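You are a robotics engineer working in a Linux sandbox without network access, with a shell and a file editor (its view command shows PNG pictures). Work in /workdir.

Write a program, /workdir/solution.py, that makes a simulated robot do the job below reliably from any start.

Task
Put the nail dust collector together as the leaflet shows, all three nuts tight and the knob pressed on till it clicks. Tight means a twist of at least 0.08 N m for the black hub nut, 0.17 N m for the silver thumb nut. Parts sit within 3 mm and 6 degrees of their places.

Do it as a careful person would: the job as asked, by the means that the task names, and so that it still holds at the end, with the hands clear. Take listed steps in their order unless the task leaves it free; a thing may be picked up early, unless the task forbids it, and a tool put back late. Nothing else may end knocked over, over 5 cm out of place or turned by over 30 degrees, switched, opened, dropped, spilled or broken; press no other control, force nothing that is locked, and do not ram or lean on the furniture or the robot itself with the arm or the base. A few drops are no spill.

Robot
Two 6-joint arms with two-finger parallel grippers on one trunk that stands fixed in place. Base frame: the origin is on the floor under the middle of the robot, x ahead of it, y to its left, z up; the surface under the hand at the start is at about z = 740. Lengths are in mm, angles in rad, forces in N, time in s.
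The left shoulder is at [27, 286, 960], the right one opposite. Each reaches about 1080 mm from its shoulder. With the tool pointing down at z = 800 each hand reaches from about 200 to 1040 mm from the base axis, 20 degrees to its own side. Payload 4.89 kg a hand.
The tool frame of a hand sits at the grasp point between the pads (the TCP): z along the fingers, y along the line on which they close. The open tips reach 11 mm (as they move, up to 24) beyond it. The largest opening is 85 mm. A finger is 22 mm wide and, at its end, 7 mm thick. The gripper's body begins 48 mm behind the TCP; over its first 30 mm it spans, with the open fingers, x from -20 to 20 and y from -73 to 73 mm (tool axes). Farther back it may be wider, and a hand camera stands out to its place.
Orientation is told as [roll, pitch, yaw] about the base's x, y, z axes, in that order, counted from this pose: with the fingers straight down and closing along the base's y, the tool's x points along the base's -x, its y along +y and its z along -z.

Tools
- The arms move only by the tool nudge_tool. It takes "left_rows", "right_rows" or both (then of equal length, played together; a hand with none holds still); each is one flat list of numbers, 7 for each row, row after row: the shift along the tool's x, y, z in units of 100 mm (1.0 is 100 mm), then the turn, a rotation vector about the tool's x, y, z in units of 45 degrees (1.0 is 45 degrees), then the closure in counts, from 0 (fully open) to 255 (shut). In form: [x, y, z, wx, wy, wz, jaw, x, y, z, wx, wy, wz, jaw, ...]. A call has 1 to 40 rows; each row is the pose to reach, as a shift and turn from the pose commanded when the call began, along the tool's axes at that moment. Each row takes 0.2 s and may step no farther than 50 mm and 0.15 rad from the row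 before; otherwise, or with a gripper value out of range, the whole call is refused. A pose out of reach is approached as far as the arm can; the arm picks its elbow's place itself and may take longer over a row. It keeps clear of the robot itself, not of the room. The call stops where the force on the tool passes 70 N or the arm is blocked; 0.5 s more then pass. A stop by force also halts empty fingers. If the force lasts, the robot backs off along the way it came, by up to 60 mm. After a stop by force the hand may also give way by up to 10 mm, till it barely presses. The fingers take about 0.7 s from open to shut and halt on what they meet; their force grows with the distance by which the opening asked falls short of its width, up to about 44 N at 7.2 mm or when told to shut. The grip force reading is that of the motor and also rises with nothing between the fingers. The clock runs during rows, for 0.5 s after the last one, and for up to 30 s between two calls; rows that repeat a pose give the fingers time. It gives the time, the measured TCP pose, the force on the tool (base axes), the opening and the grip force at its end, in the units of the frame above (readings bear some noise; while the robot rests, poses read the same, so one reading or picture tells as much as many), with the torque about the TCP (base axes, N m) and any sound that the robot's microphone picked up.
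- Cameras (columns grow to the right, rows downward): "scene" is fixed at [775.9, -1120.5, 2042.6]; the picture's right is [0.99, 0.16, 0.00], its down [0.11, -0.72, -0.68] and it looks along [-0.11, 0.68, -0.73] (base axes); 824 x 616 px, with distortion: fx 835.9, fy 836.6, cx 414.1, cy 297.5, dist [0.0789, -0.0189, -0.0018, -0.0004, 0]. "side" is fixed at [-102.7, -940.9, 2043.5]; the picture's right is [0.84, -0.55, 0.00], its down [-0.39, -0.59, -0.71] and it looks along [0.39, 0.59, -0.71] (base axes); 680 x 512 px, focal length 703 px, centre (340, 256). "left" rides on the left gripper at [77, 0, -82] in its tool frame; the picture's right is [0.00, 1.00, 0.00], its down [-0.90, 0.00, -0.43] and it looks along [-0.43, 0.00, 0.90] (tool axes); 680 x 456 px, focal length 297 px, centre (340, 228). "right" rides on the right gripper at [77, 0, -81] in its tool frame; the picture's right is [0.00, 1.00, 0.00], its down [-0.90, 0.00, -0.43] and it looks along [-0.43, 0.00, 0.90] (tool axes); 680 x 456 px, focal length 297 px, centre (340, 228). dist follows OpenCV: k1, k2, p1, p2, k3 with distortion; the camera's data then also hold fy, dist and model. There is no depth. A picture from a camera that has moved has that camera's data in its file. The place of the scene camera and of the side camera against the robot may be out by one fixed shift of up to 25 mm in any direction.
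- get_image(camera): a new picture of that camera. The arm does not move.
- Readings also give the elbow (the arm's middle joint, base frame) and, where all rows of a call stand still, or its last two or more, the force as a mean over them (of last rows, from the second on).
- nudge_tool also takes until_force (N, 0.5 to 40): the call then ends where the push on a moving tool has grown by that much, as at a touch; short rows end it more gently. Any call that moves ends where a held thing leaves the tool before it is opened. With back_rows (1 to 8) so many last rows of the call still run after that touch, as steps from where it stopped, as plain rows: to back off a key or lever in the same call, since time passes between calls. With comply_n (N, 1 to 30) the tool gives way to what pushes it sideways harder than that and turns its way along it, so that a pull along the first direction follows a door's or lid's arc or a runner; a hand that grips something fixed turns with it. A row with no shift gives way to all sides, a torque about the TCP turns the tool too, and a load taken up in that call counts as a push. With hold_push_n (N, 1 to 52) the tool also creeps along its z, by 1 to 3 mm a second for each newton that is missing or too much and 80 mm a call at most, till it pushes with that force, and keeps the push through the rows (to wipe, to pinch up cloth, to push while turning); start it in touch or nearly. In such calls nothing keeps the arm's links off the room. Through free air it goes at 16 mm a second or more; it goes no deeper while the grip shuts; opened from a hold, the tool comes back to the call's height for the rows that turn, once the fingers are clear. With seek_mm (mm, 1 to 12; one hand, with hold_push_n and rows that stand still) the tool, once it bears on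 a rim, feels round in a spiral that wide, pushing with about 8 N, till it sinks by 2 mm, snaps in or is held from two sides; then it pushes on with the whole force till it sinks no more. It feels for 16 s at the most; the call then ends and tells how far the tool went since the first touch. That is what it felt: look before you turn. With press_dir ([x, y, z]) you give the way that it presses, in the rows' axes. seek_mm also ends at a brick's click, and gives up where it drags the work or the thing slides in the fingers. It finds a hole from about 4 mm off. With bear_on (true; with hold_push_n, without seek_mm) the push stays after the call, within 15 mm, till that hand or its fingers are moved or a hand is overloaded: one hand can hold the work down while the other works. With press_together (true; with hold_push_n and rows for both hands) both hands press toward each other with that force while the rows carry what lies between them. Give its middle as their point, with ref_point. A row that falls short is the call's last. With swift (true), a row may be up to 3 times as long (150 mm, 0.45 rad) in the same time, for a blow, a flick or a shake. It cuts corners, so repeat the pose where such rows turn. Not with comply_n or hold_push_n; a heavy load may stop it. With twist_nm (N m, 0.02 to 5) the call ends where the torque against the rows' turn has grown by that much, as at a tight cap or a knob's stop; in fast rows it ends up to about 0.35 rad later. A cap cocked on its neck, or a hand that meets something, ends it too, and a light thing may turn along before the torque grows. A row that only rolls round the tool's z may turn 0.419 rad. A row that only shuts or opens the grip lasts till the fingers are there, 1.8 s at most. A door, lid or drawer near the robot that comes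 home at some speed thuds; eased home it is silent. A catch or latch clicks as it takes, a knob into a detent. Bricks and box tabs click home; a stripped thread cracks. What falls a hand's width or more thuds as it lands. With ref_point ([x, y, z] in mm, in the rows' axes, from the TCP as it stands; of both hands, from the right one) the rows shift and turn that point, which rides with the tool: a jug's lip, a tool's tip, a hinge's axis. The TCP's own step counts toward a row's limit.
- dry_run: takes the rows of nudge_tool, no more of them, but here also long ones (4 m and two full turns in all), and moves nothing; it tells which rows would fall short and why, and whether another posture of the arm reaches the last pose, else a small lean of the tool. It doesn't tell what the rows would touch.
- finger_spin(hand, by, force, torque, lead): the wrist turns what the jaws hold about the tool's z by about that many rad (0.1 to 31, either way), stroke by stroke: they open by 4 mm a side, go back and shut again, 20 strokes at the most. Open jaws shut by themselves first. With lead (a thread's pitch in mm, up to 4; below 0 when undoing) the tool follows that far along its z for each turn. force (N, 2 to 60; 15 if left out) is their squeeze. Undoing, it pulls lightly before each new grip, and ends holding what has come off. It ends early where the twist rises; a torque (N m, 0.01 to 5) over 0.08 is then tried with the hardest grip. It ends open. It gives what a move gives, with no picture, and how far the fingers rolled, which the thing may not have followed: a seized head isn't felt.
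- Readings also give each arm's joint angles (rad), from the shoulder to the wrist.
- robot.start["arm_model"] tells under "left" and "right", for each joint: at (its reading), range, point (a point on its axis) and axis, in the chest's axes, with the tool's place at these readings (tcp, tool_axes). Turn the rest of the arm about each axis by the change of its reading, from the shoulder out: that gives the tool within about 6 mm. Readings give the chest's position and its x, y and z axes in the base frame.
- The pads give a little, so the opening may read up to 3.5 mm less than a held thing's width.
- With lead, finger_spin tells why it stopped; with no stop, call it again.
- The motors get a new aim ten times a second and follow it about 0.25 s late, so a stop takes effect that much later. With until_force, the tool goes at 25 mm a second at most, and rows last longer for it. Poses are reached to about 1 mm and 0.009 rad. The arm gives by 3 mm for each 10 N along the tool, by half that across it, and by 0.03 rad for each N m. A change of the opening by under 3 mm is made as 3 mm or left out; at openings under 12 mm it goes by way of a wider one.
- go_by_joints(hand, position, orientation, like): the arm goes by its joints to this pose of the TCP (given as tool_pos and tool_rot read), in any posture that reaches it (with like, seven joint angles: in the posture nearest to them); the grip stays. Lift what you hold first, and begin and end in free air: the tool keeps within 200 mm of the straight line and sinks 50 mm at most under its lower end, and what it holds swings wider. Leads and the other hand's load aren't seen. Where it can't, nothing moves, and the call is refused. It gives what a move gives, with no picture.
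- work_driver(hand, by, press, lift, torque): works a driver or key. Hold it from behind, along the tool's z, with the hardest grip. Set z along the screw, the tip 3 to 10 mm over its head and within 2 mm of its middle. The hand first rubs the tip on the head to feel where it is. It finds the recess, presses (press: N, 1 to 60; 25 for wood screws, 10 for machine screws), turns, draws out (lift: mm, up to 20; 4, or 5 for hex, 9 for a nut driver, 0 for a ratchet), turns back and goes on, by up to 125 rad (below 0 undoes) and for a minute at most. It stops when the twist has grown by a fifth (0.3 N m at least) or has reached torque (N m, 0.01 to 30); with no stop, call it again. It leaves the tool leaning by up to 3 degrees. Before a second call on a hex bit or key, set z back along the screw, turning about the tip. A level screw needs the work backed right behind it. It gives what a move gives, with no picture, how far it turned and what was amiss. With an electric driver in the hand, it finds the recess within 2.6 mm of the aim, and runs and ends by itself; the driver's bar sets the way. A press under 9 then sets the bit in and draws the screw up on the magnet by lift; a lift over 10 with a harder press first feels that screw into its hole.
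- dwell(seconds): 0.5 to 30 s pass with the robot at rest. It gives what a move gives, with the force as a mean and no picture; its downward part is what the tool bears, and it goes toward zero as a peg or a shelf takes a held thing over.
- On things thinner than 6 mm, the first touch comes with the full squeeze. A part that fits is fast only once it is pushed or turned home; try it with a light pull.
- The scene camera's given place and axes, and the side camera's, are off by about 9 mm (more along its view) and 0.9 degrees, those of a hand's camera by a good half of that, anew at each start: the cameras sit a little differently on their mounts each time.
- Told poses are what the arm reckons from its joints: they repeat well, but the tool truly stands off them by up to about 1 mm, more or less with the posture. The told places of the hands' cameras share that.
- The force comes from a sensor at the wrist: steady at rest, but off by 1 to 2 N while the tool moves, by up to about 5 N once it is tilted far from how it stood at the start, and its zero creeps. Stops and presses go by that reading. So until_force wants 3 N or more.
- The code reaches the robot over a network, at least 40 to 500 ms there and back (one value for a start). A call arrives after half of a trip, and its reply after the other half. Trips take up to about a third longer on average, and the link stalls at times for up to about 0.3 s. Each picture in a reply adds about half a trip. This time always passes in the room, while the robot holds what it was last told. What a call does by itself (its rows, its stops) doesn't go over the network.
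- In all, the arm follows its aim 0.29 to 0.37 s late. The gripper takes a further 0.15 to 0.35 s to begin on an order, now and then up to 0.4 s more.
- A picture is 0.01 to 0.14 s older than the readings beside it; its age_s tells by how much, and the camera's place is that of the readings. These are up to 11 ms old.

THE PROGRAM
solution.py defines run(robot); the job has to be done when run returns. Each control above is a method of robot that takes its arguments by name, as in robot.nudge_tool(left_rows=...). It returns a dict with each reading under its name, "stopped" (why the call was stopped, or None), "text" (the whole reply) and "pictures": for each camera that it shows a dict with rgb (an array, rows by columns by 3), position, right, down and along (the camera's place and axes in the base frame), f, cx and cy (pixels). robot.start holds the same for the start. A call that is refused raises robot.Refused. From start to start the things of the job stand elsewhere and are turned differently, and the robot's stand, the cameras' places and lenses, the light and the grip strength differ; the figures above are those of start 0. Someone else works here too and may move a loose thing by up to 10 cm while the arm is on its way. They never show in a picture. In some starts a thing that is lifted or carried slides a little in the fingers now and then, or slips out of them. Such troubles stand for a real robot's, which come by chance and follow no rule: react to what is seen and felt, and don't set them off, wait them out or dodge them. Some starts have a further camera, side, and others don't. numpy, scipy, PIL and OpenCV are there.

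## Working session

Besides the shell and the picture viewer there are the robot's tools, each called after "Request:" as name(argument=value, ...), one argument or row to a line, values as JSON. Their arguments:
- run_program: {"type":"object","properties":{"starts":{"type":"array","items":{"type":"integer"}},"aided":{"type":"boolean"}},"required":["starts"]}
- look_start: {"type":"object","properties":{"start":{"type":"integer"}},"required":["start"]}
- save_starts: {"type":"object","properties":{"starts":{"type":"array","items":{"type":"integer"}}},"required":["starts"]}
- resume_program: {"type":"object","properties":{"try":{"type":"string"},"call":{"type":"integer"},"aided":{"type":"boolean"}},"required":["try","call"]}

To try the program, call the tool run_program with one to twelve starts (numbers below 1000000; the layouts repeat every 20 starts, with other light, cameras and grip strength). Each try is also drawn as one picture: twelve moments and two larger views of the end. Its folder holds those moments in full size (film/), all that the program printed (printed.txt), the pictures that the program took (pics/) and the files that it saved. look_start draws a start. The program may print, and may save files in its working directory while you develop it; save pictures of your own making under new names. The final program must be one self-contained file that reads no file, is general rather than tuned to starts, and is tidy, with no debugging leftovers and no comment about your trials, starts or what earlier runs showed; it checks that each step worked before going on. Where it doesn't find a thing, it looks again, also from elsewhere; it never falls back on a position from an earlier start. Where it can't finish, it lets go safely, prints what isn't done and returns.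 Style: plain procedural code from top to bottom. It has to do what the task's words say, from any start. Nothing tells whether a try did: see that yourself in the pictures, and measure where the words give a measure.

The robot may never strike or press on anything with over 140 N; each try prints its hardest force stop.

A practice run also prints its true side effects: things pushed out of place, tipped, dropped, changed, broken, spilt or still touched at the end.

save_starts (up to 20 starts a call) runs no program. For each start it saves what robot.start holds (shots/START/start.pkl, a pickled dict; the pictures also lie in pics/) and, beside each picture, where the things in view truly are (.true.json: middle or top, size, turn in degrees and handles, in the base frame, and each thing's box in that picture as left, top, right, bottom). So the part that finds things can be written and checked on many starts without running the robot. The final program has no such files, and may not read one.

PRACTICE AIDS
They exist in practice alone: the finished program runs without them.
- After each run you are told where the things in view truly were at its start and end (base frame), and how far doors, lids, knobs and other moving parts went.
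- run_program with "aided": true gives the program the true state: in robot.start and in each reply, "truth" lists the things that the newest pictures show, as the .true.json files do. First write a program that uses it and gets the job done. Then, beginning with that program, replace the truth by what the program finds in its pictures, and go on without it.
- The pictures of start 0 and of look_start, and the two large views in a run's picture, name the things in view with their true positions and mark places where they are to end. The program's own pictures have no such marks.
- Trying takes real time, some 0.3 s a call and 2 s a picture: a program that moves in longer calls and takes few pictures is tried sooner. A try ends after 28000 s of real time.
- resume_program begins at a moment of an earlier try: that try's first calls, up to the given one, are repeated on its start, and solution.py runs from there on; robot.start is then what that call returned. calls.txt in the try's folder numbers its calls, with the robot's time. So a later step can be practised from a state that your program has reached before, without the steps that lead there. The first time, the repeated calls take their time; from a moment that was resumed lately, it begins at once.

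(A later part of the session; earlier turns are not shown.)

```bash
cd /workdir; cat dev/a_core.py
```

```text
"""Puts the nail dust collector together in the order of its leaflet.

Poses are 4 x 4 matrices in the base frame (mm).  A part's frame has its origin in the middle
of its underside; the housing's lies under the middle of the fan well, x along the two studs.
"""
from types import SimpleNamespace as Record

import cv2
import numpy as np
from scipy.optimize import least_squares
from scipy.spatial.transform import Rotation

UP = np.array([0.0, 0.0, 1.0])
TOOL_DOWN = np.diag([-1.0, 1.0, -1.0])
CAMERA_AXES = np.array([[0.0, -0.90283, -0.43], [1.0, 0.0, 0.0], [0.0, -0.43, 0.90283]])
CAMERA_PLACE = np.array([77.05, 0.0, -81.7])
OPEN = 86.0
SHUT = 0.0
REACH = 805.0
SWING = 2.2
CLEAR = 104.0

job = Record()
arms = {}


class Trouble(Exception):
    """A go at a step that went wrong."""


class HousingMoved(Trouble):
    def __str__(self):
        return "the housing is not where it was"


class Slipped(Trouble):
    def __str__(self):
        return "it slipped out of the fingers"


class Lost(Trouble):
    """A part that no picture shows."""


# ---------------------------------------------------------------- poses

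def pose(place=(0, 0, 0), axes=None):
    result = np.eye(4)
    result[:3, 3] = place
    if axes is not None:
        result[:3, :3] = axes
    return result


def turn(vector):
    return Rotation.from_rotvec(vector).as_matrix()


def turn_of(axes):
    return Rotation.from_matrix(axes[:3, :3]).as_rotvec()


def flat(place, yaw=0.0):
    return pose(place, turn(UP * yaw))


def inverse(frame):
    return pose(-frame[:3, 3] @ frame[:3, :3], frame[:3, :3].T)


def apply(frame, points):
    return np.asarray(points, float) @ frame[:3, :3].T + frame[:3, 3]


def shifted(frame, by):
    return pose(frame[:3, 3] + by, frame[:3, :3])


def at_height(frame, z):
    return shifted(frame, UP * (z - frame[2, 3]))


def wrap(angle, period=2 * np.pi):
    return (angle + period / 2) % period - period / 2


def yaw_of(frame):
    """Heading of a part or of a tool, taken from its y axis."""
    return np.arctan2(-frame[0, 1], frame[1, 1])


def tilt_of(frame):
    return np.arccos(np.clip(frame[2, 2], -1, 1))


def tool_axes(yaw, pitch=0.0):
    return turn(UP * yaw) @ turn([0, pitch, 0]) @ TOOL_DOWN


# ---------------------------------------------------------------- the arms

def send(control, **arguments):
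    """Makes a call and keeps its readings."""
    job.reply = getattr(job.robot, control)(**arguments)
    job.heard += str(job.reply.get("heard") or "")
    return job.reply


def reading(hand, name):
    return np.array(job.reply[f"{hand}_{name}"], float)


def told_pose(hand):
    return pose(reading(hand, "tool_pos"), Rotation.from_euler("xyz", reading(hand, "tool_rot")).as_matrix() @ TOOL_DOWN)


def tool_pose(hand):
    """The tool's pose, in the frame that this hand's camera measures in."""
    return shifted(told_pose(hand), arms[hand].bias)


def counts(gap):
    return float(np.clip(round((86.5 - gap) / 0.34), 0, 255)) if gap < OPEN else 0.0


def tip_depth(gap):
    """How far the finger tips reach beyond the TCP at this opening."""
    return np.sqrt(57.15 ** 2 - (gap / 2 - 5.8) ** 2) - 33.5


def between(start, goal, share):
    """A pose on the way; the heading never passes through the wrist's stop at half a turn."""
    yaw0, yaw1 = yaw_of(start), yaw_of(goal)
    rest0, rest1 = turn(-UP * yaw0) @ start[:3, :3], turn(-UP * yaw1) @ goal[:3, :3]
    axes = turn(UP * (yaw0 + share * (yaw1 - yaw0))) @ turn(share * turn_of(rest1 @ rest0.T)) @ rest0
    return pose(start[:3, 3] + share * (goal[:3, 3] - start[:3, 3]), axes)


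def leg(start, goal, step, angle_step):
    middle = between(start, goal, 0.5)
    angle = sum(np.linalg.norm(turn_of(inverse(a) @ b)) for a, b in ((start, middle), (middle, goal)))
    count = int(max(1, np.ceil(np.linalg.norm(goal[:3, 3] - start[:3, 3]) / step), np.ceil(angle / angle_step)))
    return [between(start, goal, (i + 1) / count) for i in range(count)]


def move(hand, *goals, gap=None, step=45.0, rest=0, **options):
    """Takes the tool through these poses.  Tells whether a touch that was asked for ended it."""
    arm = arms[hand]
    arm.gap = arm.gap if gap is None else gap
    poses = [arm.aim]
    for goal in goals:
        poses += leg(poses[-1], goal, step, 0.135)
    poses = poses[1:] + poses[-1:] * rest
    while poses:
        rows, start = [], arm.aim
        while poses and len(rows) < 40 * 7 and (not rows or np.linalg.norm(rows[-4:-1]) < 3.2):
            arm.aim, poses = poses[0], poses[1:]
            change = inverse(start) @ arm.aim
            rows += [*(change[:3, 3] / 100), *(turn_of(change) / (np.pi / 4)), counts(arm.gap)]
        reply = send("nudge_tool", **{f"{hand}_rows": [round(float(x), 6) for x in rows]}, **options)
        if "as much as was asked" in (reply["stopped"] or ""):
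            way = arm.aim[:3, 3] - start[:3, 3]
            arm.aim = shifted(arm.aim, way * (way @ (tool_pose(hand) - arm.aim)[:3, 3]) / max(way @ way, 1e-9))
            arm.doubt[2, 2] += 2.0
            return True
        if reply["stopped"] or "out of reach" in reply["text"]:
            reset_aim(hand)
            if "left the tool" in (reply["stopped"] or ""):
                raise Slipped
            raise Trouble(reply["stopped"] or "a pose is out of reach")
    return False


def reset_aim(hand):
    """After a stop, the commanded pose is only known to lie near the measured one."""
    arm = arms[hand]
    arm.aim, arm.doubt = tool_pose(hand), np.diag([1.0] * 3 + [0.012] * 3) ** 2
    arm.rested = arm.aim[:3, 3]


def refine_aim(hand):
    """Rows count from the commanded pose, so a Kalman filter keeps track of it whenever the hand rests in free air."""
    arm, tool = arms[hand], tool_pose(hand)
    lever = np.eye(6)
    lever[:3, 3:] = np.cross(np.eye(3), arm.aim[:3, 3] - arm.rested).T
    doubt = lever @ arm.doubt @ lever.T + np.diag([0.12] * 3 + [0.0003] * 3) ** 2
    gain = doubt @ np.linalg.inv(doubt + np.diag([0.3] * 3 + [0.005] * 3) ** 2)
    change = gain @ np.r_[(tool - arm.aim)[:3, 3], turn_of(tool @ inverse(arm.aim))]
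    arm.aim = pose(arm.aim[:3, 3] + change[:3], turn(change[3:]) @ arm.aim[:3, :3])
    arm.doubt, arm.rested = doubt - gain @ doubt, arm.aim[:3, 3]


def lower(hand, z, force=6, step=5.0):
    """Goes straight down to this height, or to a touch.  Tells whether it touched."""
    return move(hand, at_height(arms[hand].aim, z), step=step, until_force=force)


def travel(hand, goal, gap=None, step=45.0):
    """Goes to a pose in free air, no lower than either end, and comes to rest there."""
    arm = arms[hand]
    rise = goal[2, 3] - arm.aim[2, 3]
    move(hand, *[within_reach(hand, at_height(arm.aim, goal[2, 3]))] * int(rise > 20), goal, gap=gap, step=step, rest=1)
    refine_aim(hand)


def set_gap(hand, gap):
    move(hand, arms[hand].aim, gap=gap)
    return float(reading(hand, "finger_gap"))


def wrist_of(tool):
    return tool[:3, 3] - 242 * tool[:3, 2]


def stretch(hand, tool):
    """How far the arm's two long links must reach for this pose of the tool."""
    arm = arms[hand]
    wrist = wrist_of(tool) - arm.shoulder
    bearing = np.arctan2(wrist[1], wrist[0]) + arm.side * np.arcsin(min(1, 134 / np.hypot(*wrist[:2])))
    across = np.array([-np.sin(bearing), np.cos(bearing), 0])
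    link = np.cross(tool[:3, 2], across)
    return np.linalg.norm(wrist + arm.side * 134 * across - 100 * link / np.linalg.norm(link))


def overstep(tool):
    """How far the hand or the wrist stands beyond the left end of the work place, where the wall comes near."""
    return max(tool[1, 3], wrist_of(tool)[1]) - (420 if job.housing is None else middle_of(HOUSING, job.housing)[1] + 500)


def allowed(hand, tool):
    return stretch(hand, tool) < REACH and overstep(tool) <= 0


def within_reach(hand, tool):
    """The allowed pose nearest to this one."""
    tool = shifted(tool, [0, -max(0, overstep(tool)), 0])
    inward = (arms[hand].shoulder - tool[:3, 3]) * [1, 1, 0]
    while stretch(hand, tool) > REACH:
        tool = shifted(tool, 3 * inward / np.linalg.norm(inward))
    return tool


def reaches(hand, place):
    return allowed(hand, pose([*place[:2], job.table + CLEAR + 35], TOOL_DOWN))


def park(hand):
    travel(hand, within_reach(hand, pose([450, 480 * arms[hand].side, job.table + 210], TOOL_DOWN)))
    arms[hand].parked = True


def call_on(hand):
    """Gets the other arm out of the way of this one."""
    for other in arms:
        if other != hand and not arms[other].parked:
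            park(other)
    arms[hand].parked = False


# ---------------------------------------------------------------- pictures

def make_view(hand, shot, gap):
    left, _, right = np.linalg.svd(np.array([shot["right"], shot["down"], shot["along"]], float).T)
    rgb = np.asarray(shot["rgb"], np.float32)
    smooth = cv2.GaussianBlur(rgb, (0, 0), 0.7)
    view = Record(hand=hand, told=pose(shot["position"], left @ right), rgb=smooth, gap=gap, focal=shot["f"],
                  centre=np.array([shot["cx"], shot["cy"]]) - 0.5, fields={}, matches={})
    view.covered = cover(view, [apply(view_tool(view), hull) for hull in gripper_hulls(gap)])
    return view


def look(hand):
    shot = job.robot.get_image(camera=hand)["pictures"][hand]
    return make_view(hand, shot, float(reading(hand, "finger_gap")))


def view_camera(view):
    return view.told @ arms[view.hand].mount


def view_tool(view):
    return view.told @ inverse(pose(arms[view.hand].camera_place, CAMERA_AXES))


def project(view, points):
    local = apply(inverse(view_camera(view)), points)
    return local[..., :2] / np.maximum(local[..., 2:], 1.0) * view.focal + view.centre


def box_corners(x0, x1, y0, y1, z0, z1):
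    return np.array([(x, y, z) for x in (x0, x1) for y in (y0, y1) for z in (z0, z1)], float)


def gripper_hulls(gap):
    """Convex pieces of the gripper in the tool frame."""
    half, tip = gap / 2, tip_depth(gap)
    finger = [box_corners(-11, 11, half, half + 7.5, tip - 38, tip),
              box_corners(-8, 8, half, half + 14, tip - 45, tip - 6),
              np.vstack([box_corners(-15, 15, half - 1, half + 33, tip - 56, tip - 40), box_corners(-20, 20, 5, 66, -75, -62)])]
    return finger + [hull * [1, -1, 1] for hull in finger] + [box_corners(-20, 20, -35, 35, -75, -48)]


def cover(view, hulls, margin=3):
    """The part of the picture that these convex bodies hide."""
    mask = np.zeros(view.rgb.shape[:2], np.uint8)
    for hull in hulls:
        outline = np.clip(project(view, hull), -5000, 5000).astype(np.int32)
        cv2.fillConvexPoly(mask, cv2.convexHull(outline), 1)
    return cv2.dilate(mask, np.ones((2 * margin + 1,) * 2, np.uint8)) > 0


def in_sight(view, pixels):
    limit = np.array(view.covered.shape[::-1]) - 4
    inside = ((pixels > 3) & (pixels < limit)).all(-1)
    index = np.clip(pixels + 0.5, 0, limit).astype(int)
    return inside & ~view.covered[index[..., 1], index[..., 0]]


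def sample(image, pixels):
    pixels = pixels.astype(np.float32)
    return cv2.remap(image, pixels[..., 0], pixels[..., 1], cv2.INTER_LINEAR, borderMode=cv2.BORDER_REPLICATE)


# ---------------------------------------------------------------- edge models
# An edge sample is a point, a tangent (anticlockwise from above) and a shade:
# 1 where the inside is the brighter side, -1 where it is the darker, 0 where that varies.

def line(a, b, spacing, shade=0, trim=2.0):
    a, b = np.array(a, float), np.array(b, float)
    length = np.linalg.norm(b - a)
    along = np.linspace(trim, length - trim, max(2, int(length / spacing)))[:, None]
    return np.c_[a + along * (b - a) / length, np.tile([*((b - a) / length), shade], (len(along), 1))]


def rectangle(x0, x1, y0, y1, z, spacing, shade=0, trim=3.0):
    corners = [(x0, y0, z), (x1, y0, z), (x1, y1, z), (x0, y1, z)]
    return np.vstack([line(corners[i - 1], corners[i], spacing, shade, trim) for i in range(4)])


def square(half, z, spacing, shade=0):
    return rectangle(-half, half, -half, half, z, spacing, shade)


def circle(radius, z, count, shade=0, x=0.0, y=0.0):
    angle = np.arange(count) * 2 * np.pi / count
    zero = np.zeros(count)
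    return np.c_[x + radius * np.cos(angle), y + radius * np.sin(angle), zero + z, -np.sin(angle), np.cos(angle), zero, zero + shade]


def flanks(radius, z0, z1, eye, spacing, shade=0, x=0.0, y=0.0):
    """The two lines at which an upright cylinder turns away from the eye."""
    bearing = np.arctan2(eye[1] - y, eye[0] - x)
    distance = np.hypot(eye[0] - x, eye[1] - y)
    if distance < 1.5 * radius:
        return np.zeros((0, 7))
    spread = np.arccos(radius / distance)
    a, b = [(x + radius * np.cos(t), y + radius * np.sin(t)) for t in (bearing + spread, bearing - spread)]
    return np.vstack([line((*a, z0), (*a, z1), spacing, shade, 1.0), line((*b, z1), (*b, z0), spacing, shade, 1.0)])


def faces_eye(edges, eye):
    towards = eye - edges[:, :3]
    return towards[:, 0] * edges[:, 4] - towards[:, 1] * edges[:, 3] > 0


def near(edges, eye):
    return edges[faces_eye(edges, eye)]


def far(edges, eye):
    return edges[~faces_eye(edges, eye)]


def in_the_open(points, eye, boxes):
    """Which points lie behind none of the boxes."""
    ray = (eye - points)[:, None]
    ray[np.abs(ray) < 1e-9] = 1e-9
    boxes = np.array(boxes, float)
    low, high = (boxes[:, 0::2] + 0.5 - points[:, None]) / ray, (boxes[:, 1::2] - 0.5 - points[:, None]) / ray
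    return (np.maximum(low, high).min(2) < np.maximum(np.minimum(low, high).max(2), 0)).all(1)


def unhidden(edges, eye, boxes):
    return edges[in_the_open(edges[:, :3], eye, boxes)] if boxes else edges


def behind_disc(edges, eye, radius, z):
    share = (z - edges[:, 2]) / (eye[2] - edges[:, 2])
    crossing = edges[:, :2] + share[:, None] * (eye[:2] - edges[:, :2])
    return (share > 1e-6) & (share < 1) & (np.hypot(*crossing.T) < radius)


def walls(outer, inner, top):
    """The four boxes between two rectangles."""
    return [(outer[0], inner[0], *outer[2:], -50, top), (inner[1], outer[1], *outer[2:], -50, top),
            (*outer[:2], outer[2], inner[2], -50, top), (*outer[:2], inner[3], outer[3], -50, top)]


RIM = 53.0
OUTLINE = (-94.3, 94.3, -125.5, 71.1)
WELL = 60.5
RECESS = (-85.3, 36.8, -118.5, -77.1)
STUD_X = 78.7
STUD_TOP = 88.0
STEM = (66.5, -98.0)
STEM_TOP = 63.0
FILTER_FLOOR = 54.0
GRILLE_FLOOR = 74.0
WALLS = walls((*OUTLINE[:2], RECESS[3], OUTLINE[3]), (-WELL, WELL) * 2, RIM)
DECK = walls((*OUTLINE[:3], -WELL), RECESS, RIM) + [(*OUTLINE[:3], -WELL, -50, 47)]
BODY = [*WALLS, *DECK, (*OUTLINE, -50, 8), *walls((-26.2, 26.2) * 2, (-20.8, 20.8) * 2, 13),
        (STEM[0] - 4, STEM[0] + 4, STEM[1] - 4, STEM[1] + 4, -50, STEM_TOP), *[(x - 4, x + 4, -4, 4, -50, STUD_TOP) for x in (-STUD_X, STUD_X)]]


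def fitted(name):
    return any(seat.part.name == name for seat in job.taken)


def fitted_bulk(above=0.0):
    """Boxes round the fitted parts that reach over this height."""
    return [box for seat in job.taken for box in seat.bulk if box[5] > above]


def solids():
    """Boxes of the housing and of the fitted parts, but for the fan, between whose blades things can sink."""
    return BODY + fitted_bulk(45)


def clear_of_housing(points, eye):
    """Which of these base-frame points the housing does not hide."""
    to_housing = inverse(job.housing)
    return in_the_open(apply(to_housing, points), apply(to_housing, eye), WALLS + DECK + fitted_bulk(RIM))


def housing_edges(eye):
    edges = [rectangle(*OUTLINE, RIM, 7, 1, 5), square(WELL, RIM, 7, -1), rectangle(*RECESS, RIM, 7, -1)]
    if not fitted("motor"):
        edges += [far(square(26.2, 13, 4, -1), eye), near(square(26.2, 8.5, 4, -1), eye),
                  near(square(20.8, 13, 4, 1), eye), far(square(20.8, 8.3, 4, 1), eye)]
    for x in (-STUD_X, STUD_X):
        edges.append(flanks(3, 78, STUD_TOP - 1, eye, 1, 0, x) if fitted("filter") else flanks(3, RIM + 1, 76, eye, 3, -1, x))
    if fitted("grille") and not fitted("knob"):
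        edges += [flanks(3, RIM, STEM_TOP - 1, eye, 0.5, 0, *STEM), near(circle(3, RIM, 24, -1, *STEM), eye)]
    return unhidden(np.vstack(edges), eye, WALLS + fitted_bulk())


def assembly_edges(eye):
    """The housing with whatever covers it."""
    for name, model, z in (("grille", grille_edges, GRILLE_FLOOR), ("filter", filter_edges, FILTER_FLOOR)):
        if fitted(name):
            lid = model(eye - UP * z) + [0, 0, z, 0, 0, 0, 0]
            return np.vstack([housing_edges(eye), unhidden(lid, eye, fitted_bulk(80))])
    return housing_edges(eye)


def motor_edges(eye):
    corners = [line((x, y, 0), (x, y, 14), 3) for x in (-19.8, 19.8) for y in (-19.8, 19.8)] * int(eye[2] < 0.5 * np.hypot(*eye[:2]))
    edges = np.vstack([square(19.85, 13.8, 2.5), square(20, 0.3, 4), flanks(3, 15, 40, eye, 2), *corners])
    return unhidden(edges, eye, [(-20, 20, -20, 20, 0.1, 14)])


def fan_edges(eye):
    return np.vstack([circle(14.5, 16, 36), circle(3.15, 16, 20, -1)])


def nut_edges(eye, radius, height, shade):
    """A knurled head with a hole, on a narrower collar."""
    top = circle(radius - 0.9, height, 40)
    lower, collar = circle(radius - 0.2, 4.2, 30, shade * np.sign(eye[2] - 4.2)), circle(8.0, 0, 24, shade * np.sign(eye[2]))
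    sides = [flanks(radius - 0.2, 4, height - 1, eye, 1.5, shade)]
    if eye[2] > height:
        collar = near(collar, eye)
        rim = circle(radius - 0.3, height - 0.6, 40, shade)
        edges = [near(top, eye), far(rim, eye), circle(3.15, height, 20, -1), near(lower, eye),
                 collar[~behind_disc(collar, eye, radius + 0.3, 4.2)]]
    elif eye[2] < 0:
        edges = [near(top, eye), circle(3.15, 0, 20, 1), collar, lower[~behind_disc(lower, eye, 8.4, 0)]]
    else:
        edges = [near(top, eye), near(lower, eye), near(collar, eye)]
    return np.vstack(edges + sides)


def hub_nut_edges(eye):
    return nut_edges(eye, 11.0, 13.0, -1)


def thumb_nut_edges(eye):
    return nut_edges(eye, 12.4, 14.0, 0)


def knob_edges(eye):
    top, bottom = circle(12.1, 17, 40), circle(13.1, 0.2, 40)
    rim = circle(12.8, 16.5, 40)
    if eye[2] > 17:
        return np.vstack([near(top, eye), far(rim, eye), near(bottom, eye), flanks(13.2, 0, 16, eye, 1.5)])
    return np.vstack([near(top, eye), bottom if eye[2] < 0 else near(bottom, eye), flanks(13.2, 0, 16, eye, 1.5)])


def filter_edges(eye):
    return np.vstack([far(rectangle(-92, 92, -67, 67, 20, 5, -1), eye), near(rectangle(-92, 92, -67, 67, 0, 7, -1), eye),
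                      near(rectangle(-92, 92, -67, 67, 20, 7), eye),
                      rectangle(6, 64.7, -61, 61, 20, 6), rectangle(-64.7, -6, -61, 61, 20, 6),
                      circle(3.7, 20, 16, -1, -STUD_X), circle(3.7, 20, 16, -1, STUD_X)])


def grille_edges(eye):
    return np.vstack([rectangle(-92, 92, -67, 67, 2.5, 4), rectangle(-5, 5, -18, 18, 18, 3, 0, 1.5),
                      circle(3.7, 2.5, 16, 0, -STUD_X), circle(3.7, 2.5, 16, 0, STUD_X)])


def pad_edges(eye):
    """The foot of the black base, and the outline of the cushion: a box whose edges are rounded by 10 mm."""
    top, bottom = (rectangle(-50.1, 50.1, -9.7, 9.7, z, 3, 0, 1.0) for z in (23.6, 16.6))
    cushion = np.vstack([far(top, eye), near(bottom, eye)])
    normal = np.cross(cushion[:, 3:6], eye - cushion[:, :3])
    cushion[:, :3] += 10.1 * normal / np.linalg.norm(normal, axis=1)[:, None]
    return np.vstack([cushion, near(rectangle(-59.6, 59.6, -19.3, 19.3, 0.8, 4, -1), eye)])


# ---------------------------------------------------------------- fitting models to pictures

def seen_edges(model, frame, view):
    """The model's samples in the picture: base-frame points, pixels, outward normals and shades."""
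    edges = model(apply(inverse(frame), view_camera(view)[:3, 3]))
    points = apply(frame, edges[:, :3])
    pixels = project(view, points)
    tangent = project(view, apply(frame, edges[:, :3] + 0.1 * edges[:, 3:6])) - pixels
    normals = np.c_[-tangent[:, 1], tangent[:, 0]] / (np.linalg.norm(tangent, axis=1)[:, None] + 1e-12)
    keep = in_sight(view, pixels)
    return points[keep], pixels[keep], normals[keep], edges[keep, 6]


def find_edges(view, pixels, normals, shades, span):
    """Offset along its normal, and contrast, of the best edge near each pixel."""
    offsets = np.arange(-span - 1, span + 1.01, 0.5)
    across = pixels[:, None] + offsets[None, :, None] * normals[:, None]
    along = np.c_[normals[:, 1], -normals[:, 0]][:, None]
    profile = sum(sample(view.rgb, across + k * along) for k in (-1, 0, 1)) / 3
    change = profile[:, 2:] - profile[:, :-2]
    contrast = np.linalg.norm(change, axis=2) * (change.sum(2) * shades[:, None] <= 0)
    before, middle, after = contrast[:, :-2], contrast[:, 1:-1], contrast[:, 2:]
    merit = np.sqrt(middle) * ((middle >= before) & (middle > after)) * np.exp(-0.7 * (offsets[2:-2] / span) ** 2)
    pick = np.arange(len(pixels)), merit.argmax(1)
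    fraction = 0.25 * (before[pick] - after[pick]) / np.minimum(before[pick] - 2 * middle[pick] + after[pick], -1e-6)
    return offsets[2:-2][pick[1]] + np.clip(fraction, -0.5, 0.5), middle[pick] * (merit[pick] > 0)


def fit(model, guess, views, loose, spans=(4, 3, 2, 1.5, 1.5), mount=False):
    """Moves a model onto the edges in the views.

    loose: how far the guess may be out along x, y, z (mm) and about them (rad).  With mount, the
    camera's seat on its hand is solved for as well.  Gives the pose and the share of edges found.
    """
    arm = arms[views[0].hand]
    frame, support = guess.copy(), 0.0
    stiffness = 1 / np.r_[loose, [8.0] * 3, [0.02] * 3][:12 if mount else 6]
    for span in spans:
        slopes, offsets, weights, total = [], [], [], 0
        for view in views:
            camera, samples = view_camera(view), seen_edges(model, frame, view)
            total += len(samples[0])
            if model not in (housing_edges, assembly_edges):
                keep = clear_of_housing(samples[0], camera[:3, 3])
                samples = [values[keep] for values in samples]
            points, pixels, normals, shades = samples
            if len(points) < 4:
                continue
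            offset, contrast = find_edges(view, pixels, normals, shades, span)
            local = apply(inverse(camera), points)
            slope = np.c_[normals, -np.sum(normals * local[:, :2], 1) / local[:, 2]] * view.focal / local[:, 2:]
            outer = slope @ camera[:3, :3].T
            slopes.append(np.c_[outer, np.cross(points - frame[:3, 3], outer), -slope, np.cross(slope, local)][:, :len(stiffness)])
            offsets.append(offset)
            weights.append(np.clip((contrast - 2.5) / 8, 0, 1))
        if sum(map(len, offsets)) < 12:
            return guess.copy(), 0.0
        slopes, offsets, weights = np.vstack(slopes), np.concatenate(offsets), np.concatenate(weights)
        drift = np.r_[frame[:3, 3] - guess[:3, 3], turn_of(frame[:3, :3] @ guess[:3, :3].T), arm.mount[:3, 3], turn_of(arm.mount)]
        change = np.zeros(len(stiffness))
        for scale in (span / 2, span / 3, span / 4, span / 4):
            robust = weights / (1 + ((offsets - slopes @ change) / scale) ** 2)
            change = np.linalg.solve(slopes.T @ (slopes * robust[:, None]) + np.diag(stiffness ** 2),
                                     slopes.T @ (robust * offsets) - stiffness ** 2 * drift[:len(stiffness)])
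        frame = pose(frame[:3, 3] + change[:3], turn(change[3:6]) @ frame[:3, :3])
        if mount:
            arm.mount = arm.mount @ pose(change[6:9], turn(change[9:]))
        support = float(np.sum((np.abs(offsets - slopes @ change) < 0.9) * np.minimum(1, 3 * weights)) / max(len(offsets), total / 2))
    return frame, support


def edge_field(view, blur):
    """For each pixel, the direction of the edge there as a doubled angle; short where the edge is faint."""
    if blur not in view.fields:
        dx, dy = (cv2.Sobel(view.rgb, cv2.CV_32F, *order) / 8 for order in ((1, 0), (0, 1)))
        xx, yy, xy = (dx * dx).sum(2), (dy * dy).sum(2), (dx * dy).sum(2)
        field = np.dstack([xx - yy, 2 * xy]) / (xx + yy + 5.0 ** 2)[..., None] * ~view.covered[..., None]
        view.fields[blur] = cv2.GaussianBlur(field.astype(np.float32), (0, 0), blur)
    return view.fields[blur]


def patch(reach, step):
    """Level shifts that cover a disc."""
    ticks = np.arange(-(reach // step), reach // step + 1) * step
    return np.array([(x, y, 0.0) for x in ticks for y in ticks if np.hypot(x, y) <= reach])


def edge_scores(model, frame, views, shifts, blur, thin):
    """How well the model's edges run along those in the pictures, for each shift of this pose."""
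    total, count = np.zeros(len(shifts)), 0
    for view in views:
        points, _, normals, _ = (values[::thin] for values in seen_edges(model, frame, view))
        if len(points):
            lens = np.array([[view.focal, 0, view.centre[0]], [0, view.focal, view.centre[1]], [0, 0, 1]])
            to_camera = inverse(view_camera(view))
            rays, moves = (np.float32(lens @ values.T) for values in (apply(to_camera, points), shifts @ to_camera[:3, :3].T))
            x, y, z = (ray + moved[:, None] for ray, moved in zip(rays, moves))
            z = np.maximum(z, 1)
            doubled = np.c_[normals[:, 0] ** 2 - normals[:, 1] ** 2, 2 * normals[:, 0] * normals[:, 1]]
            total += cv2.remap(edge_field(view, blur), x / z, y / z, cv2.INTER_LINEAR).reshape(len(shifts), -1) @ np.float32(doubled.ravel())
            count += len(points)
    return total / (count + 20 / thin)


def slide(model, guesses, views, shifts, blur=1.0, thin=1):
    """Tries the model at each guess with each shift.  Gives the pose that matches best, and its score."""
    scores = np.array([edge_scores(model, frame, views, shifts, blur, thin) for frame in guesses])
    guess, shift = np.unravel_index(scores.argmax(), scores.shape)
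    return (shifted(guesses[guess], shifts[shift]) if scores.max() > 0 else guesses[0]), scores.max()
```

```bash
cd /workdir; cat dev/b_find.py dev/c_look.py
```

```text
# ---------------------------------------------------------------- the parts
# colour: log(red / green), log(blue / green), their spread, and the range of log brightness against the table.
# size: radius of the whole part; face: height of what shows that colour, and its share of that circle.
# period: the turn after which the part looks the same, 0 for a round one.
# hull: points on the part's outside.
# width, top, depth: what the fingers take, how high that reaches, and how far down they go on it.

def define(name, edges, colour, size, face, period, hull=None, width=0.0, top=0.0, depth=0.0):
    return Record(name=name, edges=edges, colour=colour, size=size, face=face, period=period, hull=hull, width=width, top=top, depth=depth)


def slab(x, y, *heights):
    return np.vstack([rectangle(-x, x, -y, y, z, 12, 0, 0)[:, :3] for z in heights])


def rings(*pairs):
    return np.vstack([circle(radius, z, 16)[:, :3] for radius, z in pairs])


BOARD_TOP = 8.0
WOOD = (0.2, -0.33, 0.08, -0.9, 2.0)
BOARD = (-0.15, 0.13, 0.07, -0.8, 2.0)
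HOUSING = define("housing", assembly_edges, (0.0, 0.0, 0.06, -0.2, 2.0), 135.0, (RIM, 0.75), 2 * np.pi)
MOTOR = define("motor", motor_edges, (0.0, 0.02, 0.06, -0.4, 2.0), 29.0, (14.0, 0.75), np.pi / 2,
               np.vstack([slab(20, 20, 0, 14), slab(2, 2, 41)]), 40.0, 14.0, 9.0)
FAN = define("fan", fan_edges, (-0.85, -0.07, 0.3, -1.0, 2.0), 53.0, (14.0, 0.65), 0.0,
             rings((15, 0), (51, 4), (51, 11), (15, 16)), 30.0, 16.0, 5.0)
HUB_NUT = define("hub nut", hub_nut_edges, (0.0, 0.0, 0.12, -9.0, -0.5), 12.0, (12.0, 0.8), 0.0,
                 rings((8, 0), (11, 4), (11, 13)), 22.0, 13.0, 8.0)
FILTER = define("filter", filter_edges, (0.0, 0.02, 0.07, -1.2, 0.0), 114.0, (20.0, 0.5), np.pi,
                slab(92, 67, 0, 20), 12.0, 20.0, 9.0)
GRILLE = define("grille", grille_edges, (0.18, -0.58, 0.09, -0.8, 2.0), 114.0, (3.0, 0.25), np.pi,
                np.vstack([slab(92, 67, 0, 3), slab(5, 18, 18)]), 11.0, 18.0, 12.0)
THUMB_NUT = define("thumb nut", thumb_nut_edges, (0.04, -0.04, 0.085, -1.2, 2.0), 13.5, (13.0, 0.8), 0.0,
                   rings((8, 0), (12.3, 4), (12.3, 14)), 24.6, 14.0, 9.0)
KNOB = define("knob", knob_edges, (0.72, 0.33, 0.2, -1.6, 2.0), 15.0, (15.0, 0.9), 0.0,
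              rings((13, 0), (13, 17)), 26.0, 17.0, 11.0)
PAD = define("pad", pad_edges, (0.2, 0.04, 0.07, -0.5, 2.0), 63.0, (28.0, 0.45), np.pi,
             np.vstack([slab(59.5, 19.5, 0, 25), slab(52, 12, 33)]), 39.0, 33.0, 12.0)
PALE = (MOTOR, THUMB_NUT)
BULKY = (FILTER, GRILLE, PAD)

LEVEL = (5, 5, 3, 1e-3, 1e-3, 0.1)
FREE = (4, 4, 4, 0.3, 0.3, 0.3)
IN_HAND = (1, 1, 1, 0.03, 0.03, 0.03)
GRID = 2.0
AREA = np.dstack(np.meshgrid(np.arange(330, 980, GRID), np.arange(-740, 800, GRID), indexing="ij"))


# ---------------------------------------------------------------- finding things

def likeness(view, colour):
    """For each pixel, from 0 to 1, how well it matches a colour.  The table's wood gives the white balance."""
    if colour in view.matches:
        return view.matches[colour]
    red, blue, spread, darkest, brightest = colour
    arm, logs = arms[view.hand], np.log(view.rgb + 4)
    if arm.balance is None:
        shown = logs[~view.covered]
        warmth = shown[:, 0] - shown[:, 2]
        arm.balance = np.median(shown[warmth > np.percentile(warmth, 80) - 0.15], 0) - [WOOD[0], 0, WOOD[1]]
    levels = logs - (arm.balance + [red, 0, blue]).astype(np.float32)
    # A channel near white may be clipped, and truly brighter than it reads.
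    levels = np.minimum(levels + 0.012 * np.clip(view.rgb - 238, 0, 10), levels.max(2, keepdims=True))
    green = levels[..., 1]
    match = np.exp(-((levels[..., 0] - green) ** 2 + (levels[..., 2] - green) ** 2) / (2 * spread ** 2))
    view.matches[colour] = match * np.clip(np.minimum(green - darkest, brightest - green) / 0.2 + 0.5, 0, 1)
    return view.matches[colour]


def bareness(view):
    """For each pixel, how well it matches the bare table or a bare parts board."""
    return np.maximum(likeness(view, WOOD), likeness(view, BOARD))


def level_pixels(view, z, grid=AREA):
    return project(view, np.dstack([grid, np.full(grid.shape[:2], z)]))


def disc_mean(values, seen, outer, inner=0.0):
    """The mean of what is seen in a disc or ring round each grid point; less where little of it is seen."""
    ticks = np.arange(-(outer // GRID), outer // GRID + 1) * GRID
    radius = np.hypot(ticks[:, None], ticks)
    kernel = ((radius <= outer) & (radius >= inner)).astype(np.float32)
    total, count = (cv2.filter2D(x.astype(np.float32), -1, kernel, borderType=cv2.BORDER_CONSTANT) for x in (values * seen, seen))
    return total / np.maximum(count, 0.7 * kernel.sum())


def stand_out(part, view, image, pixels, strictness=1.0):
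    """How much higher an image reads where the part would be than round it, for each point of a level grid."""
    seen, values = in_sight(view, pixels), sample(image, pixels)
    return (disc_mean(values, seen, 0.88 * part.size) - strictness * disc_mean(values, seen, part.size + 13, part.size + 4)) / part.face[1]


def beside_housing(view, image):
    """The image with the housing, and what is fitted to it, blanked out."""
    return image * ~cover(view, [apply(job.housing, box_corners(*OUTLINE, 0, 77 if fitted("filter") else RIM))], 5)


def peaks(score, places, spacing, count, least):
    """The places with the highest scores, and those scores."""
    found = []
    while len(found) < count and score.max() > least:
        place = places[np.unravel_index(score.argmax(), score.shape)]
        found.append((place, min(1.0, score.max())))
        score = score * (np.linalg.norm(places - place, axis=-1) > spacing)
    return found


def blobs(part, view, wanted):
    """The places on the table, among the wanted ones, where the part's colour stands out most."""
    pixels = level_pixels(view, job.table + BOARD_TOP / 2 + part.face[0])
    image = 1 - bareness(view) if part is HOUSING and fitted("filter") else likeness(view, part.colour)
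    if part.size > 30:
        return peaks(wanted * stand_out(part, view, image, pixels), AREA, 1.2 * part.size, 2, 0.25)
    clearing = disc_mean(sample(bareness(view), pixels) > 0.2, in_sight(view, pixels), part.size + 16, part.size + 7)
    score = stand_out(part, view, beside_housing(view, image), pixels, 2.5).clip(0, 1.2) * np.clip(2 * clearing - 0.4, 0, 1)
    return peaks(wanted * score, AREA, 1.2 * part.size, 4, 0.2)


def middle_of(part, frame):
    return apply(frame, (0, (OUTLINE[2] + OUTLINE[3]) / 2 if part is HOUSING else 0, part.top / 2))


def centred(part, middle, axes):
    return pose(middle, axes) @ pose((0, 0, -part.top / 2))


def spun(frame, angles, about):
    return [frame @ pose(about) @ flat((0, 0, 0), angle) @ pose(-about) for angle in angles]


def match_upright(part, place, view, reach):
    """The upright pose near this place that suits the picture best, and the share of its edges found."""
    middle = middle_of(part, np.eye(4)) * [1, 1, 0]
    step = 4.0 if part.size > 100 else 2.0
    angles = np.arange(0, part.period, 1.3 * step / part.size) if part.period else [0.0]
    frame, _ = slide(part.edges, spun(pose(place - middle), angles, middle), [view], patch(reach, step), step / 2)
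    angles = np.arange(-2, 3) * 0.4 * step / part.size if part.period else [0.0]
    frame, _ = slide(part.edges, spun(frame, angles, middle), [view], patch(step, step / 3))
    return fit(part.edges, frame, [view], LEVEL)


def apart(place, other):
    return np.linalg.norm(np.asarray(place)[..., :2] - np.asarray(other)[:2], axis=-1)


def sightings(part, view, wanted):
    """Poses at which this picture may show the part standing on the table, each with its merit."""
    found, floor = [], job.table + (0 if part is HOUSING else BOARD_TOP / 2)
    for place, colour in blobs(part, view, wanted):
        frame, support = match_upright(part, np.array([*place, floor]), view, 4 + part.size * (0.5 if part is GRILLE else 0.25))
        found.append((frame, colour * support))
    return found


def attitudes(part, yaw, wide):
    """The ways in which a part may lie, roughly at this heading."""
    tilts = [0, 22, 45, 68, 90, 108, 125, 158, 180] if part.size < 30 else [0, 8, 16, 24, 33, 44][:6 if wide else 4]
    turns = np.arange(-8, 9) * 7 if wide and part.size > 30 else np.arange(-3, 4) * 7 if wide else np.array([-4, 0, 4])
    found = []
    for tilt in np.radians(tilts):
        count = max(1, int((26 if part.period else 15) * np.sin(tilt) + 3 * (0 < tilt < 3)))
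        for bearing in np.arange(count) * 2 * np.pi / count:
            lean = turn(tilt * np.array([np.cos(bearing), np.sin(bearing), 0]))
            headings = yaw + turns / part.size if part.period and (part.size > 30 or tilt < 0.5) else [bearing]
            found += [lean @ turn(UP * heading) for heading in headings]
    return found


def depth_in(points, boxes):
    """How deep the deepest of these points lies in a box of the housing's frame; below 0, how far all stay clear."""
    local, boxes = apply(inverse(job.housing), points)[:, None], np.array(boxes)
    return np.minimum(local - boxes[:, 0::2], boxes[:, 1::2] - local).min(2).max()


def resting(part, frame):
    """From 0 to 1, how well the part can rest at this pose: neither sunk into something nor afloat."""
    points = apply(frame, part.hull)
    lowest = points[:, 2].min() - job.table
    sunk = max(depth_in(points, solids()), -lowest)
    afloat = min(-depth_in(points, BODY + fitted_bulk()), lowest - BOARD_TOP)
    return max(0.75, 1 - 0.03 * max(0, afloat - 3)) / (1 + (max(0, sunk - 2) / 5) ** 2)


def tinted(part, frame, views):
    """Up to 1, whether the part's colour shows at this pose.  The pale parts take on that of what is round them."""
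    middle, shown = middle_of(part, frame), [0.0]
    points = middle + 0.6 * (apply(frame, part.hull) - middle)
    for view in views:
        pixels = project(view, points)
        seen = in_sight(view, pixels) & clear_of_housing(points, view_camera(view)[:3, 3])
        shown += [*sample(likeness(view, part.colour), pixels[None])[0, seen]]
    return 1.0 if part in PALE else min(1.0, 0.4 + 5 * np.mean(shown))


def best_fit(part, starts, views, spans=(4, 3, 2, 1.5, 1.5)):
    """Fits the part from each of these poses.  Gives the likeliest pose and its merit."""
    fits = [fit(part.edges, start, views, FREE, spans) for start in starts]
    return max(((frame, support * resting(part, frame) * tinted(part, frame, views)) for frame, support in fits), key=lambda item: item[1])


def match_any(part, guess, views):
    """The pose near a guess, at any lean, that suits pictures from several sides best, and its merit."""
    step = 1.7 if part.size < 30 else 2.5
    shifts = np.vstack([patch(12, step) + UP * step * k for k in range(-4, 5)])
    tries = [slide(part.edges, [centred(part, middle_of(part, guess), axes)], views, shifts, step, thin=2)
             for axes in attitudes(part, yaw_of(guess), False)]
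    starts = [guess] + [frame for frame, _ in sorted(tries, key=lambda item: -item[1])[:25]]
    return best_fit(part, starts, views, (4, 3, 3, 2, 2, 1.5, 1.5))


def match_fallen(part, views, places, yaw, step):
    """Lets the part down at each of these places in each attitude.  Gives the pose that suits the pictures best, and its merit."""
    ticks, middle = np.arange(-300, 301, GRID), places.mean(0)
    relief = terrain(middle + np.dstack(np.meshgrid(ticks, ticks))).astype(np.float32)
    levels = np.arange(0, 3 if terrain(places).all() and part.size < 30 else 14, 1.5 * step)
    tries = []
    for axes in attitudes(part, yaw, True):
        frame = centred(part, [*middle, job.table + 20 + terrain(places).mean()], axes)
        hull = apply(frame, part.hull)
        under = sample(relief, (places[:, None] + hull[:, :2] - 2 * middle + 300) / GRID)
        shifts = np.c_[places - middle, (job.table + under - hull[:, 2]).max(1)]
        tries.append(slide(part.edges, [frame], views, np.vstack([shifts + UP * z for z in levels]), 0.8 * step, thin=1 if part is GRILLE else 2))
    starts = [frame for frame, _ in sorted(tries, key=lambda item: -item[1])[:25]]
    return best_fit(part, starts, views, (8, 6, 5) * (step > 3) + (4, 3, 3, 2, 2, 1.5, 1.5))


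def terrain(places):
    """How high the housing and what is fitted to it stand over the table at these places."""
    local = (places - job.housing[:2, 3]) @ job.housing[:2, :2]
    return np.max([box[5] * within(local, box[:4]) for box in BODY + fitted_bulk()], 0)


def within(points, box, margin=0.0):
    return ((points > np.array(box[0::2]) - margin) & (points < np.array(box[1::2]) + margin)).all(-1)


def at_a_fitted_nut(places):
    """Which places lie by a thumb nut that is on already."""
    nuts = [apart(places, apply(job.housing, seat.place)) < 14 for seat in job.taken if seat.part is THUMB_NUT]
    return np.any(nuts + [np.zeros(places.shape[:-1], bool)], 0)


def lies_free(part, frame, views):
    """Whether bare table, a board or the housing lies round a pose, as it does not round a picture on the leaflet."""
    ring = circle(part.size + 12, job.table + BOARD_TOP / 2, 24, 0, *middle_of(part, frame)[:2])[None, :, :3]
    bare = [(sample(bareness(view), project(view, ring)) > 0.2) & in_sight(view, project(view, ring)) for view in views]
    return np.mean(np.any(bare + [terrain(ring[..., :2]) > 0], 0))


def hunt(part, views, last):
    """Searches pictures from several sides for a part that may have fallen anywhere round its last pose.

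    It shows by its colour or, where that is also the housing's, by its edges.  Gives its pose and a merit.
    """
    ticks = np.arange(-200, 201, GRID)
    grid = last[:2, 3] + np.dstack(np.meshgrid(ticks, ticks, indexing="ij"))
    heights, ground = np.arange(6, 110, 6.0), terrain(grid)
    over = heights[:, None, None] - ground - part.top / 2
    wanted = (over > -8) & (over < 12 + 0.6 * part.size) & (apart(grid, last[:3, 3]) < 180) & ~at_a_fitted_nut(grid)
    places = np.stack([np.dstack([grid, np.full(grid.shape[:2], job.table + z)]) for z in heights])
    pale, score = part in PALE, 0
    for view in views:
        colour = likeness(view, part.colour)
        beside = beside_housing(view, colour) if pale else colour
        score += np.array([stand_out(part, view, colour if z > 40 else beside, project(view, level)) for z, level in zip(heights, places)])
    score *= wanted / len(views)
    spots = [spot for side in (ground > 0, ground == 0) for spot in peaks(score * side, places, 20, 3 if part.size < 30 else 1, 0.1)]
    regions = [(apart(grid, place) < 6 + part.size / 2) & (score.max(0) > 0.5 * merit * (part.size > 30)) for place, merit in spots]
    regions += [(ground > 0) & (apart(grid, apply(job.housing, (x, y, 0))) < 68) for x in (-47, 47) for y in (-76, 22) if pale]
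    every = 1 if part.size < 30 else 2
    regions = [grid[::every, ::every][(region & wanted.any(0))[::every, ::every]] for region in regions]
    found = [match_fallen(part, views, region, yaw_of(last), every * GRID) for region in regions if len(region)]
    for frame, merit in found: trace(f"hunt credit {credit(part, frame, views):.2f}", frame, merit)
    return max(((frame, merit * credit(part, frame, views)) for frame, merit in found), key=lambda item: item[1], default=(last, 0.0))


def credit(part, frame, views):
    """From 0 to 1, how far a match at this pose is to be believed."""
    middle = middle_of(part, frame)
    misses = sum(apart(tool[:3, 3], middle) < 30 for tool in job.misses)
    pale_on_pale = part in PALE and terrain(middle[:2]) > 0
    return min(1.0, 0.45 + 0.7 * lies_free(part, frame, views)) * 0.92 ** misses * (0.78 if pale_on_pale else 1) * ~at_a_fitted_nut(middle)


# ---------------------------------------------------------------- looking about

VIEWPOINTS = [("left", 600, 330), ("right", 600, -150), ("right", 640, -290), ("left", 640, 190), ("right", 440, -20),
              ("left", 440, 400), ("right", 460, -480), ("left", 620, 480), ("right", 660, -480)]
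EVERYWHERE = np.ones(AREA.shape[:2], bool)


def vantage(hand, point, height, yaw, pitch):
    """The pose, this high over the table, from which the camera looks at a point, as nearly as the arm can."""
    axes, z = tool_axes(yaw, pitch), job.table + height
    camera, along = axes @ CAMERA_PLACE, axes @ CAMERA_AXES[:, 2]
    return within_reach(hand, pose(point - camera + along * (z + camera[2] - point[2]) / along[2], axes))


def look_from(hand, tool):
    travel(hand, tool, gap=OPEN)
    return look(hand)


def look_down_on(hand, place):
    """Two pictures between which only the wrist turns: they fix a place against the wrist's own axis."""
    yaws = sorted((-1.0, 1.0), key=lambda yaw: abs(yaw - yaw_of(arms[hand].aim)))
    return [look_from(hand, within_reach(hand, pose([*place[:2], job.table + CLEAR + 12], tool_axes(yaw)))) for yaw in yaws]


def survey(hand, x, y):
    call_on(hand)
    job.surveys[hand, x, y] = look_from(hand, within_reach(hand, pose([x, y, job.table + 260], tool_axes(0, 0.15))))
    return job.surveys[hand, x, y]


def find_housing():
    """Looks for the housing all over the table.  Tells whether it was found."""
    for viewpoint in VIEWPOINTS:
        view = survey(*viewpoint)
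        for frame, merit in sightings(HOUSING, view, EVERYWHERE):
            if merit > (0.45 if fitted("filter") else 0.55):
                job.housing = at_height(frame, job.table)
                return True
    return False


def follow_housing(views):
    """Measures the housing anew near where it was.  Tells whether it is still there."""
    moved, _ = slide(assembly_edges, spun(job.housing, (-0.02, 0, 0.02), np.zeros(3)), views, patch(6, 1.0))
    frame, support = max((fit(assembly_edges, start, views, LEVEL) for start in (job.housing, moved)), key=lambda item: item[1])
    trace("housing", frame, support)
    if support < (0.36 if fitted("filter") else 0.5):
        return False
    if fitted("filter"):
        frame, _ = fit(housing_edges, frame, views, (1, 1, 1, 1e-3, 1e-3, 0.01), (2, 1.5, 1.5))
        trace("housing alone", frame, _)
    job.housing = flat([*frame[:2, 3], job.table], yaw_of(frame))
    return True


def calibrate(hand):
    """Finds how the hand's camera really sits, from four pictures of the bare housing.  Gives the table's height."""
    call_on(hand)
    arm, middle = arms[hand], middle_of(HOUSING, job.housing) + UP * RIM
    views, slopes, offsets = [], [np.diag([0.05] * 3 + [0.3] * 3)], [np.zeros(6)]
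    for yaw, pitch, height in ((1.9, 0.1, 150), (0.5, -0.45, 160), (-0.2, 0.2, 140), (-1.3, 0.1, 150)):
        views.append(look_from(hand, vantage(hand, middle, height, -arm.side * yaw, pitch)))
        tool = told_pose(hand)
        slopes.append(np.c_[tool[:3, :3], np.eye(3)])
        offsets.append(views[-1].told[:3, 3] - apply(tool, CAMERA_PLACE))
    errors = np.linalg.lstsq(np.vstack(slopes), np.concatenate(offsets), rcond=None)[0]
    arm.aim = shifted(arm.aim, errors[3:] - arm.bias)
    arm.camera_place, arm.bias, arm.mount = CAMERA_PLACE + errors[:3], errors[3:], np.eye(4)

    corners, seen = box_corners(*OUTLINE, 13, RIM), []
    for view in views:
        frame, _ = slide(housing_edges, spun(job.housing, np.arange(-2, 3) * 0.02, np.zeros(3)), [view], patch(28, 2.0))
        frame, _ = fit(housing_edges, frame, [view], (8, 8, 8, 0.02, 0.02, 0.03), (8, 6, 5, 4, 3, 2, 1.5))
        seen.append(project(view, apply(frame, corners)))

    def misses(x):
        arm.mount = pose(x[:3], turn(x[3:6]))
        points = apply(job.housing @ flat([x[6], x[7], 0], x[8]), corners)
        return np.r_[np.ravel([project(view, points) - pixels for view, pixels in zip(views, seen)]), x[:3] / 8, x[3:6] / 0.02]

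    x = least_squares(misses, np.zeros(9), loss="soft_l1").x
    arm.mount = pose(x[:3], turn(x[3:6]))
    frame, support = fit(housing_edges, job.housing @ flat([x[6], x[7], 0], x[8]), views, LEVEL, mount=True)
    trace("calibrated " + hand, frame, support)
    if support < 0.8:
        arm.mount = np.eye(4)
        return None
    job.housing = flat([*frame[:2, 3], job.table], yaw_of(frame))
    return frame[2, 3]


def prepare():
    """Finds the housing and sets both cameras right."""
    if not find_housing():
        raise Trouble("the housing was not found")
    for viewpoint in VIEWPOINTS[:2]:
        if viewpoint not in job.surveys:
            survey(*viewpoint)
    heights = {}
    for hand in ["left", "right"] * 3:
        if heights.get(hand) is None:
            heights[hand] = calibrate(hand)
            if heights[hand] is None:
                find_housing()
    if None in heights.values():
        raise Trouble("the cameras could not be set by the housing")
    job.table = float(np.mean(list(heights.values())))
    job.housing = at_height(job.housing, job.table)


def side_views(hand, part, frame):
    """Two slanting pictures of a part, from the sides where the housing hides least of it."""
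    middle = middle_of(part, frame)
    points = middle + box_corners(-9, 9, -9, 9, -4, 4)
    tools = [vantage(hand, middle, max(CLEAR + 18, middle[2] - job.table + 60), yaw, -0.3) for yaw in (-1.2, -2.1, -0.4, 1.2, 2.1, 0.4)]
    seen = [clear_of_housing(points, apply(tool, CAMERA_PLACE)).sum() for tool in tools]
    pair = max(((i, k) for i in range(3) for k in range(3, 6)), key=lambda pair: seen[pair[0]] + seen[pair[1]])
    return [look_from(hand, tools[i]) for i in sorted(pair, key=lambda i: abs(yaw_of(tools[i]) - yaw_of(arms[hand].aim)))]


def examine(hand, part, seats, last, fallen):
    """Looks closely for the part round this pose.  Gives its pose and the pictures, or None."""
    call_on(hand)
    place = last[:3, 3]
    views = [look_from(hand, vantage(hand, np.array([*place[:2], job.table + 20]), 160, 0, -0.1))]
    found = sightings(part, views[0], (apart(AREA, place) < 140) & (terrain(AREA) == 0))
    for f, m in found: trace("sighting", f, m)
    guess, merit = max(found, key=lambda item: item[1] - 0.001 * apart(item[0][:3, 3], place), default=(last, 0))
    if fallen:
        views += look_down_on(hand, place)
        guess, merit = best_fit(part, [guess, last, *(seat_pose(seat, seat.rest) for seat in seats)], views)
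        trace("first fit", guess, merit)
        if merit < 0.72 or credit(part, guess, views) < 0.7:
            guess, merit = hunt(part, views, last)
    if merit < (0.35 if fallen else 0.15) or not reaches(hand, guess[:3, 3]):
        return None
    if not fallen or apart(guess[:3, 3], place) > 10:
        views = views[:1] + look_down_on(hand, guess[:3, 3])
    frame, merit = match_any(part, guess, views)
    trace("three views", frame, merit)
    floor = min((job.table, job.table + BOARD_TOP), key=lambda z: abs(frame[2, 3] - z))
    if merit < 0.68 or tilt_of(frame) > slack(part) or abs(frame[2, 3] - floor) > 2:
        views += side_views(hand, part, frame if merit > 0.45 else guess)
        frame, merit = match_any(part, frame if merit > 0.45 else guess, views)
        trace("five views", frame, merit)
        if merit < 0.6 and part.size < 100:
            again = match_fallen(part, views, middle_of(part, frame)[:2] + patch(16, GRID)[:, :2], yaw_of(frame), GRID)
            trace("again", *again)
            frame, merit = max((frame, merit), again, key=lambda item: item[1])
    if merit * credit(part, frame, views) < 0.45:
        return None
    if tilt_of(frame) < slack(part):
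        frame, _ = fit(part.edges, flat(frame[:3, 3], yaw_of(frame)), views[1:3], (3, 3, 1, 1e-3, 1e-3, 0.05), (2, 1.5, 1.5))
        trace("level", frame, _)
        frame = flat([*frame[:2, 3], floor if abs(frame[2, 3] - floor) < 2.5 else frame[2, 3]], yaw_of(frame))
    return frame, views


def slack(part):
    """The lean under which a part counts as standing upright."""
    return 0.03 if part.size > 100 else 0.06 if part.period else 0.13


def hand_for(place, seats):
    """The hand for a part at this place: one that also reaches a seat of it, if there is one."""
    hands = sorted(arms, key=lambda hand: (not reaches(hand, place), not reachable(hand, seats), apart(place, arms[hand].shoulder)))
    return hands[0]


def reachable(hand, seats):
    """The seats that this hand reaches, the farthest first."""
    places = {id(seat): apply(job.housing, seat.place) for seat in seats}
    return sorted((seat for seat in seats if reaches(hand, places[id(seat)])), key=lambda seat: -places[id(seat)][0])


def leads(part):
    """Poses round which the part may be, likeliest first, each with whether it may have fallen there.

    Surveys at hand come first, then new ones.  Doubtful sightings are followed only in a second round.
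    """
    if job.left_at is not None:
        yield job.left_at, True
    viewpoints = sorted(VIEWPOINTS, key=lambda point: (abs(point[2]) > 350, (point[0] == "left") != (part.size > 100)))
    for least in (0.42 if part in PALE else 0.22, 0.18):
        for viewpoint in [None] + viewpoints:
            wanted, views = terrain(AREA) == 0, [survey(*viewpoint)] if viewpoint else list(job.surveys.values())
            for place in [] if viewpoint else job.emptied:
                wanted &= apart(AREA, place) > 20
            guesses = sorted((item for view in views for item in sightings(part, view, wanted)), key=lambda item: -item[1])
            for guess, merit in guesses[:2]: trace("guess", guess, merit)
            yield from [(guess, False) for guess, merit in guesses[:2] if merit > least]
            if viewpoint == viewpoints[4]:
                yield flat(middle_of(HOUSING, job.housing), yaw_of(job.housing)), True


def find(part, seats):
    """Gives the hand that is to take the part, the part's pose, and close pictures of it."""
    for guess, fallen in leads(part):
        place = guess[:3, 3]
        hand = hand_for(place, seats)
        if sum(apart(place, other) < 20 for other in job.dead_ends) < 2 + fallen and (fallen or reaches(hand, place - [40, 0, 0])):
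            job.dead_ends.append(place)
            found = examine(hand, part, seats, guess, fallen)
            if found:
                job.dead_ends.pop()
                return (hand, *found)
    raise Lost(f"the {part.name} was not found")
```

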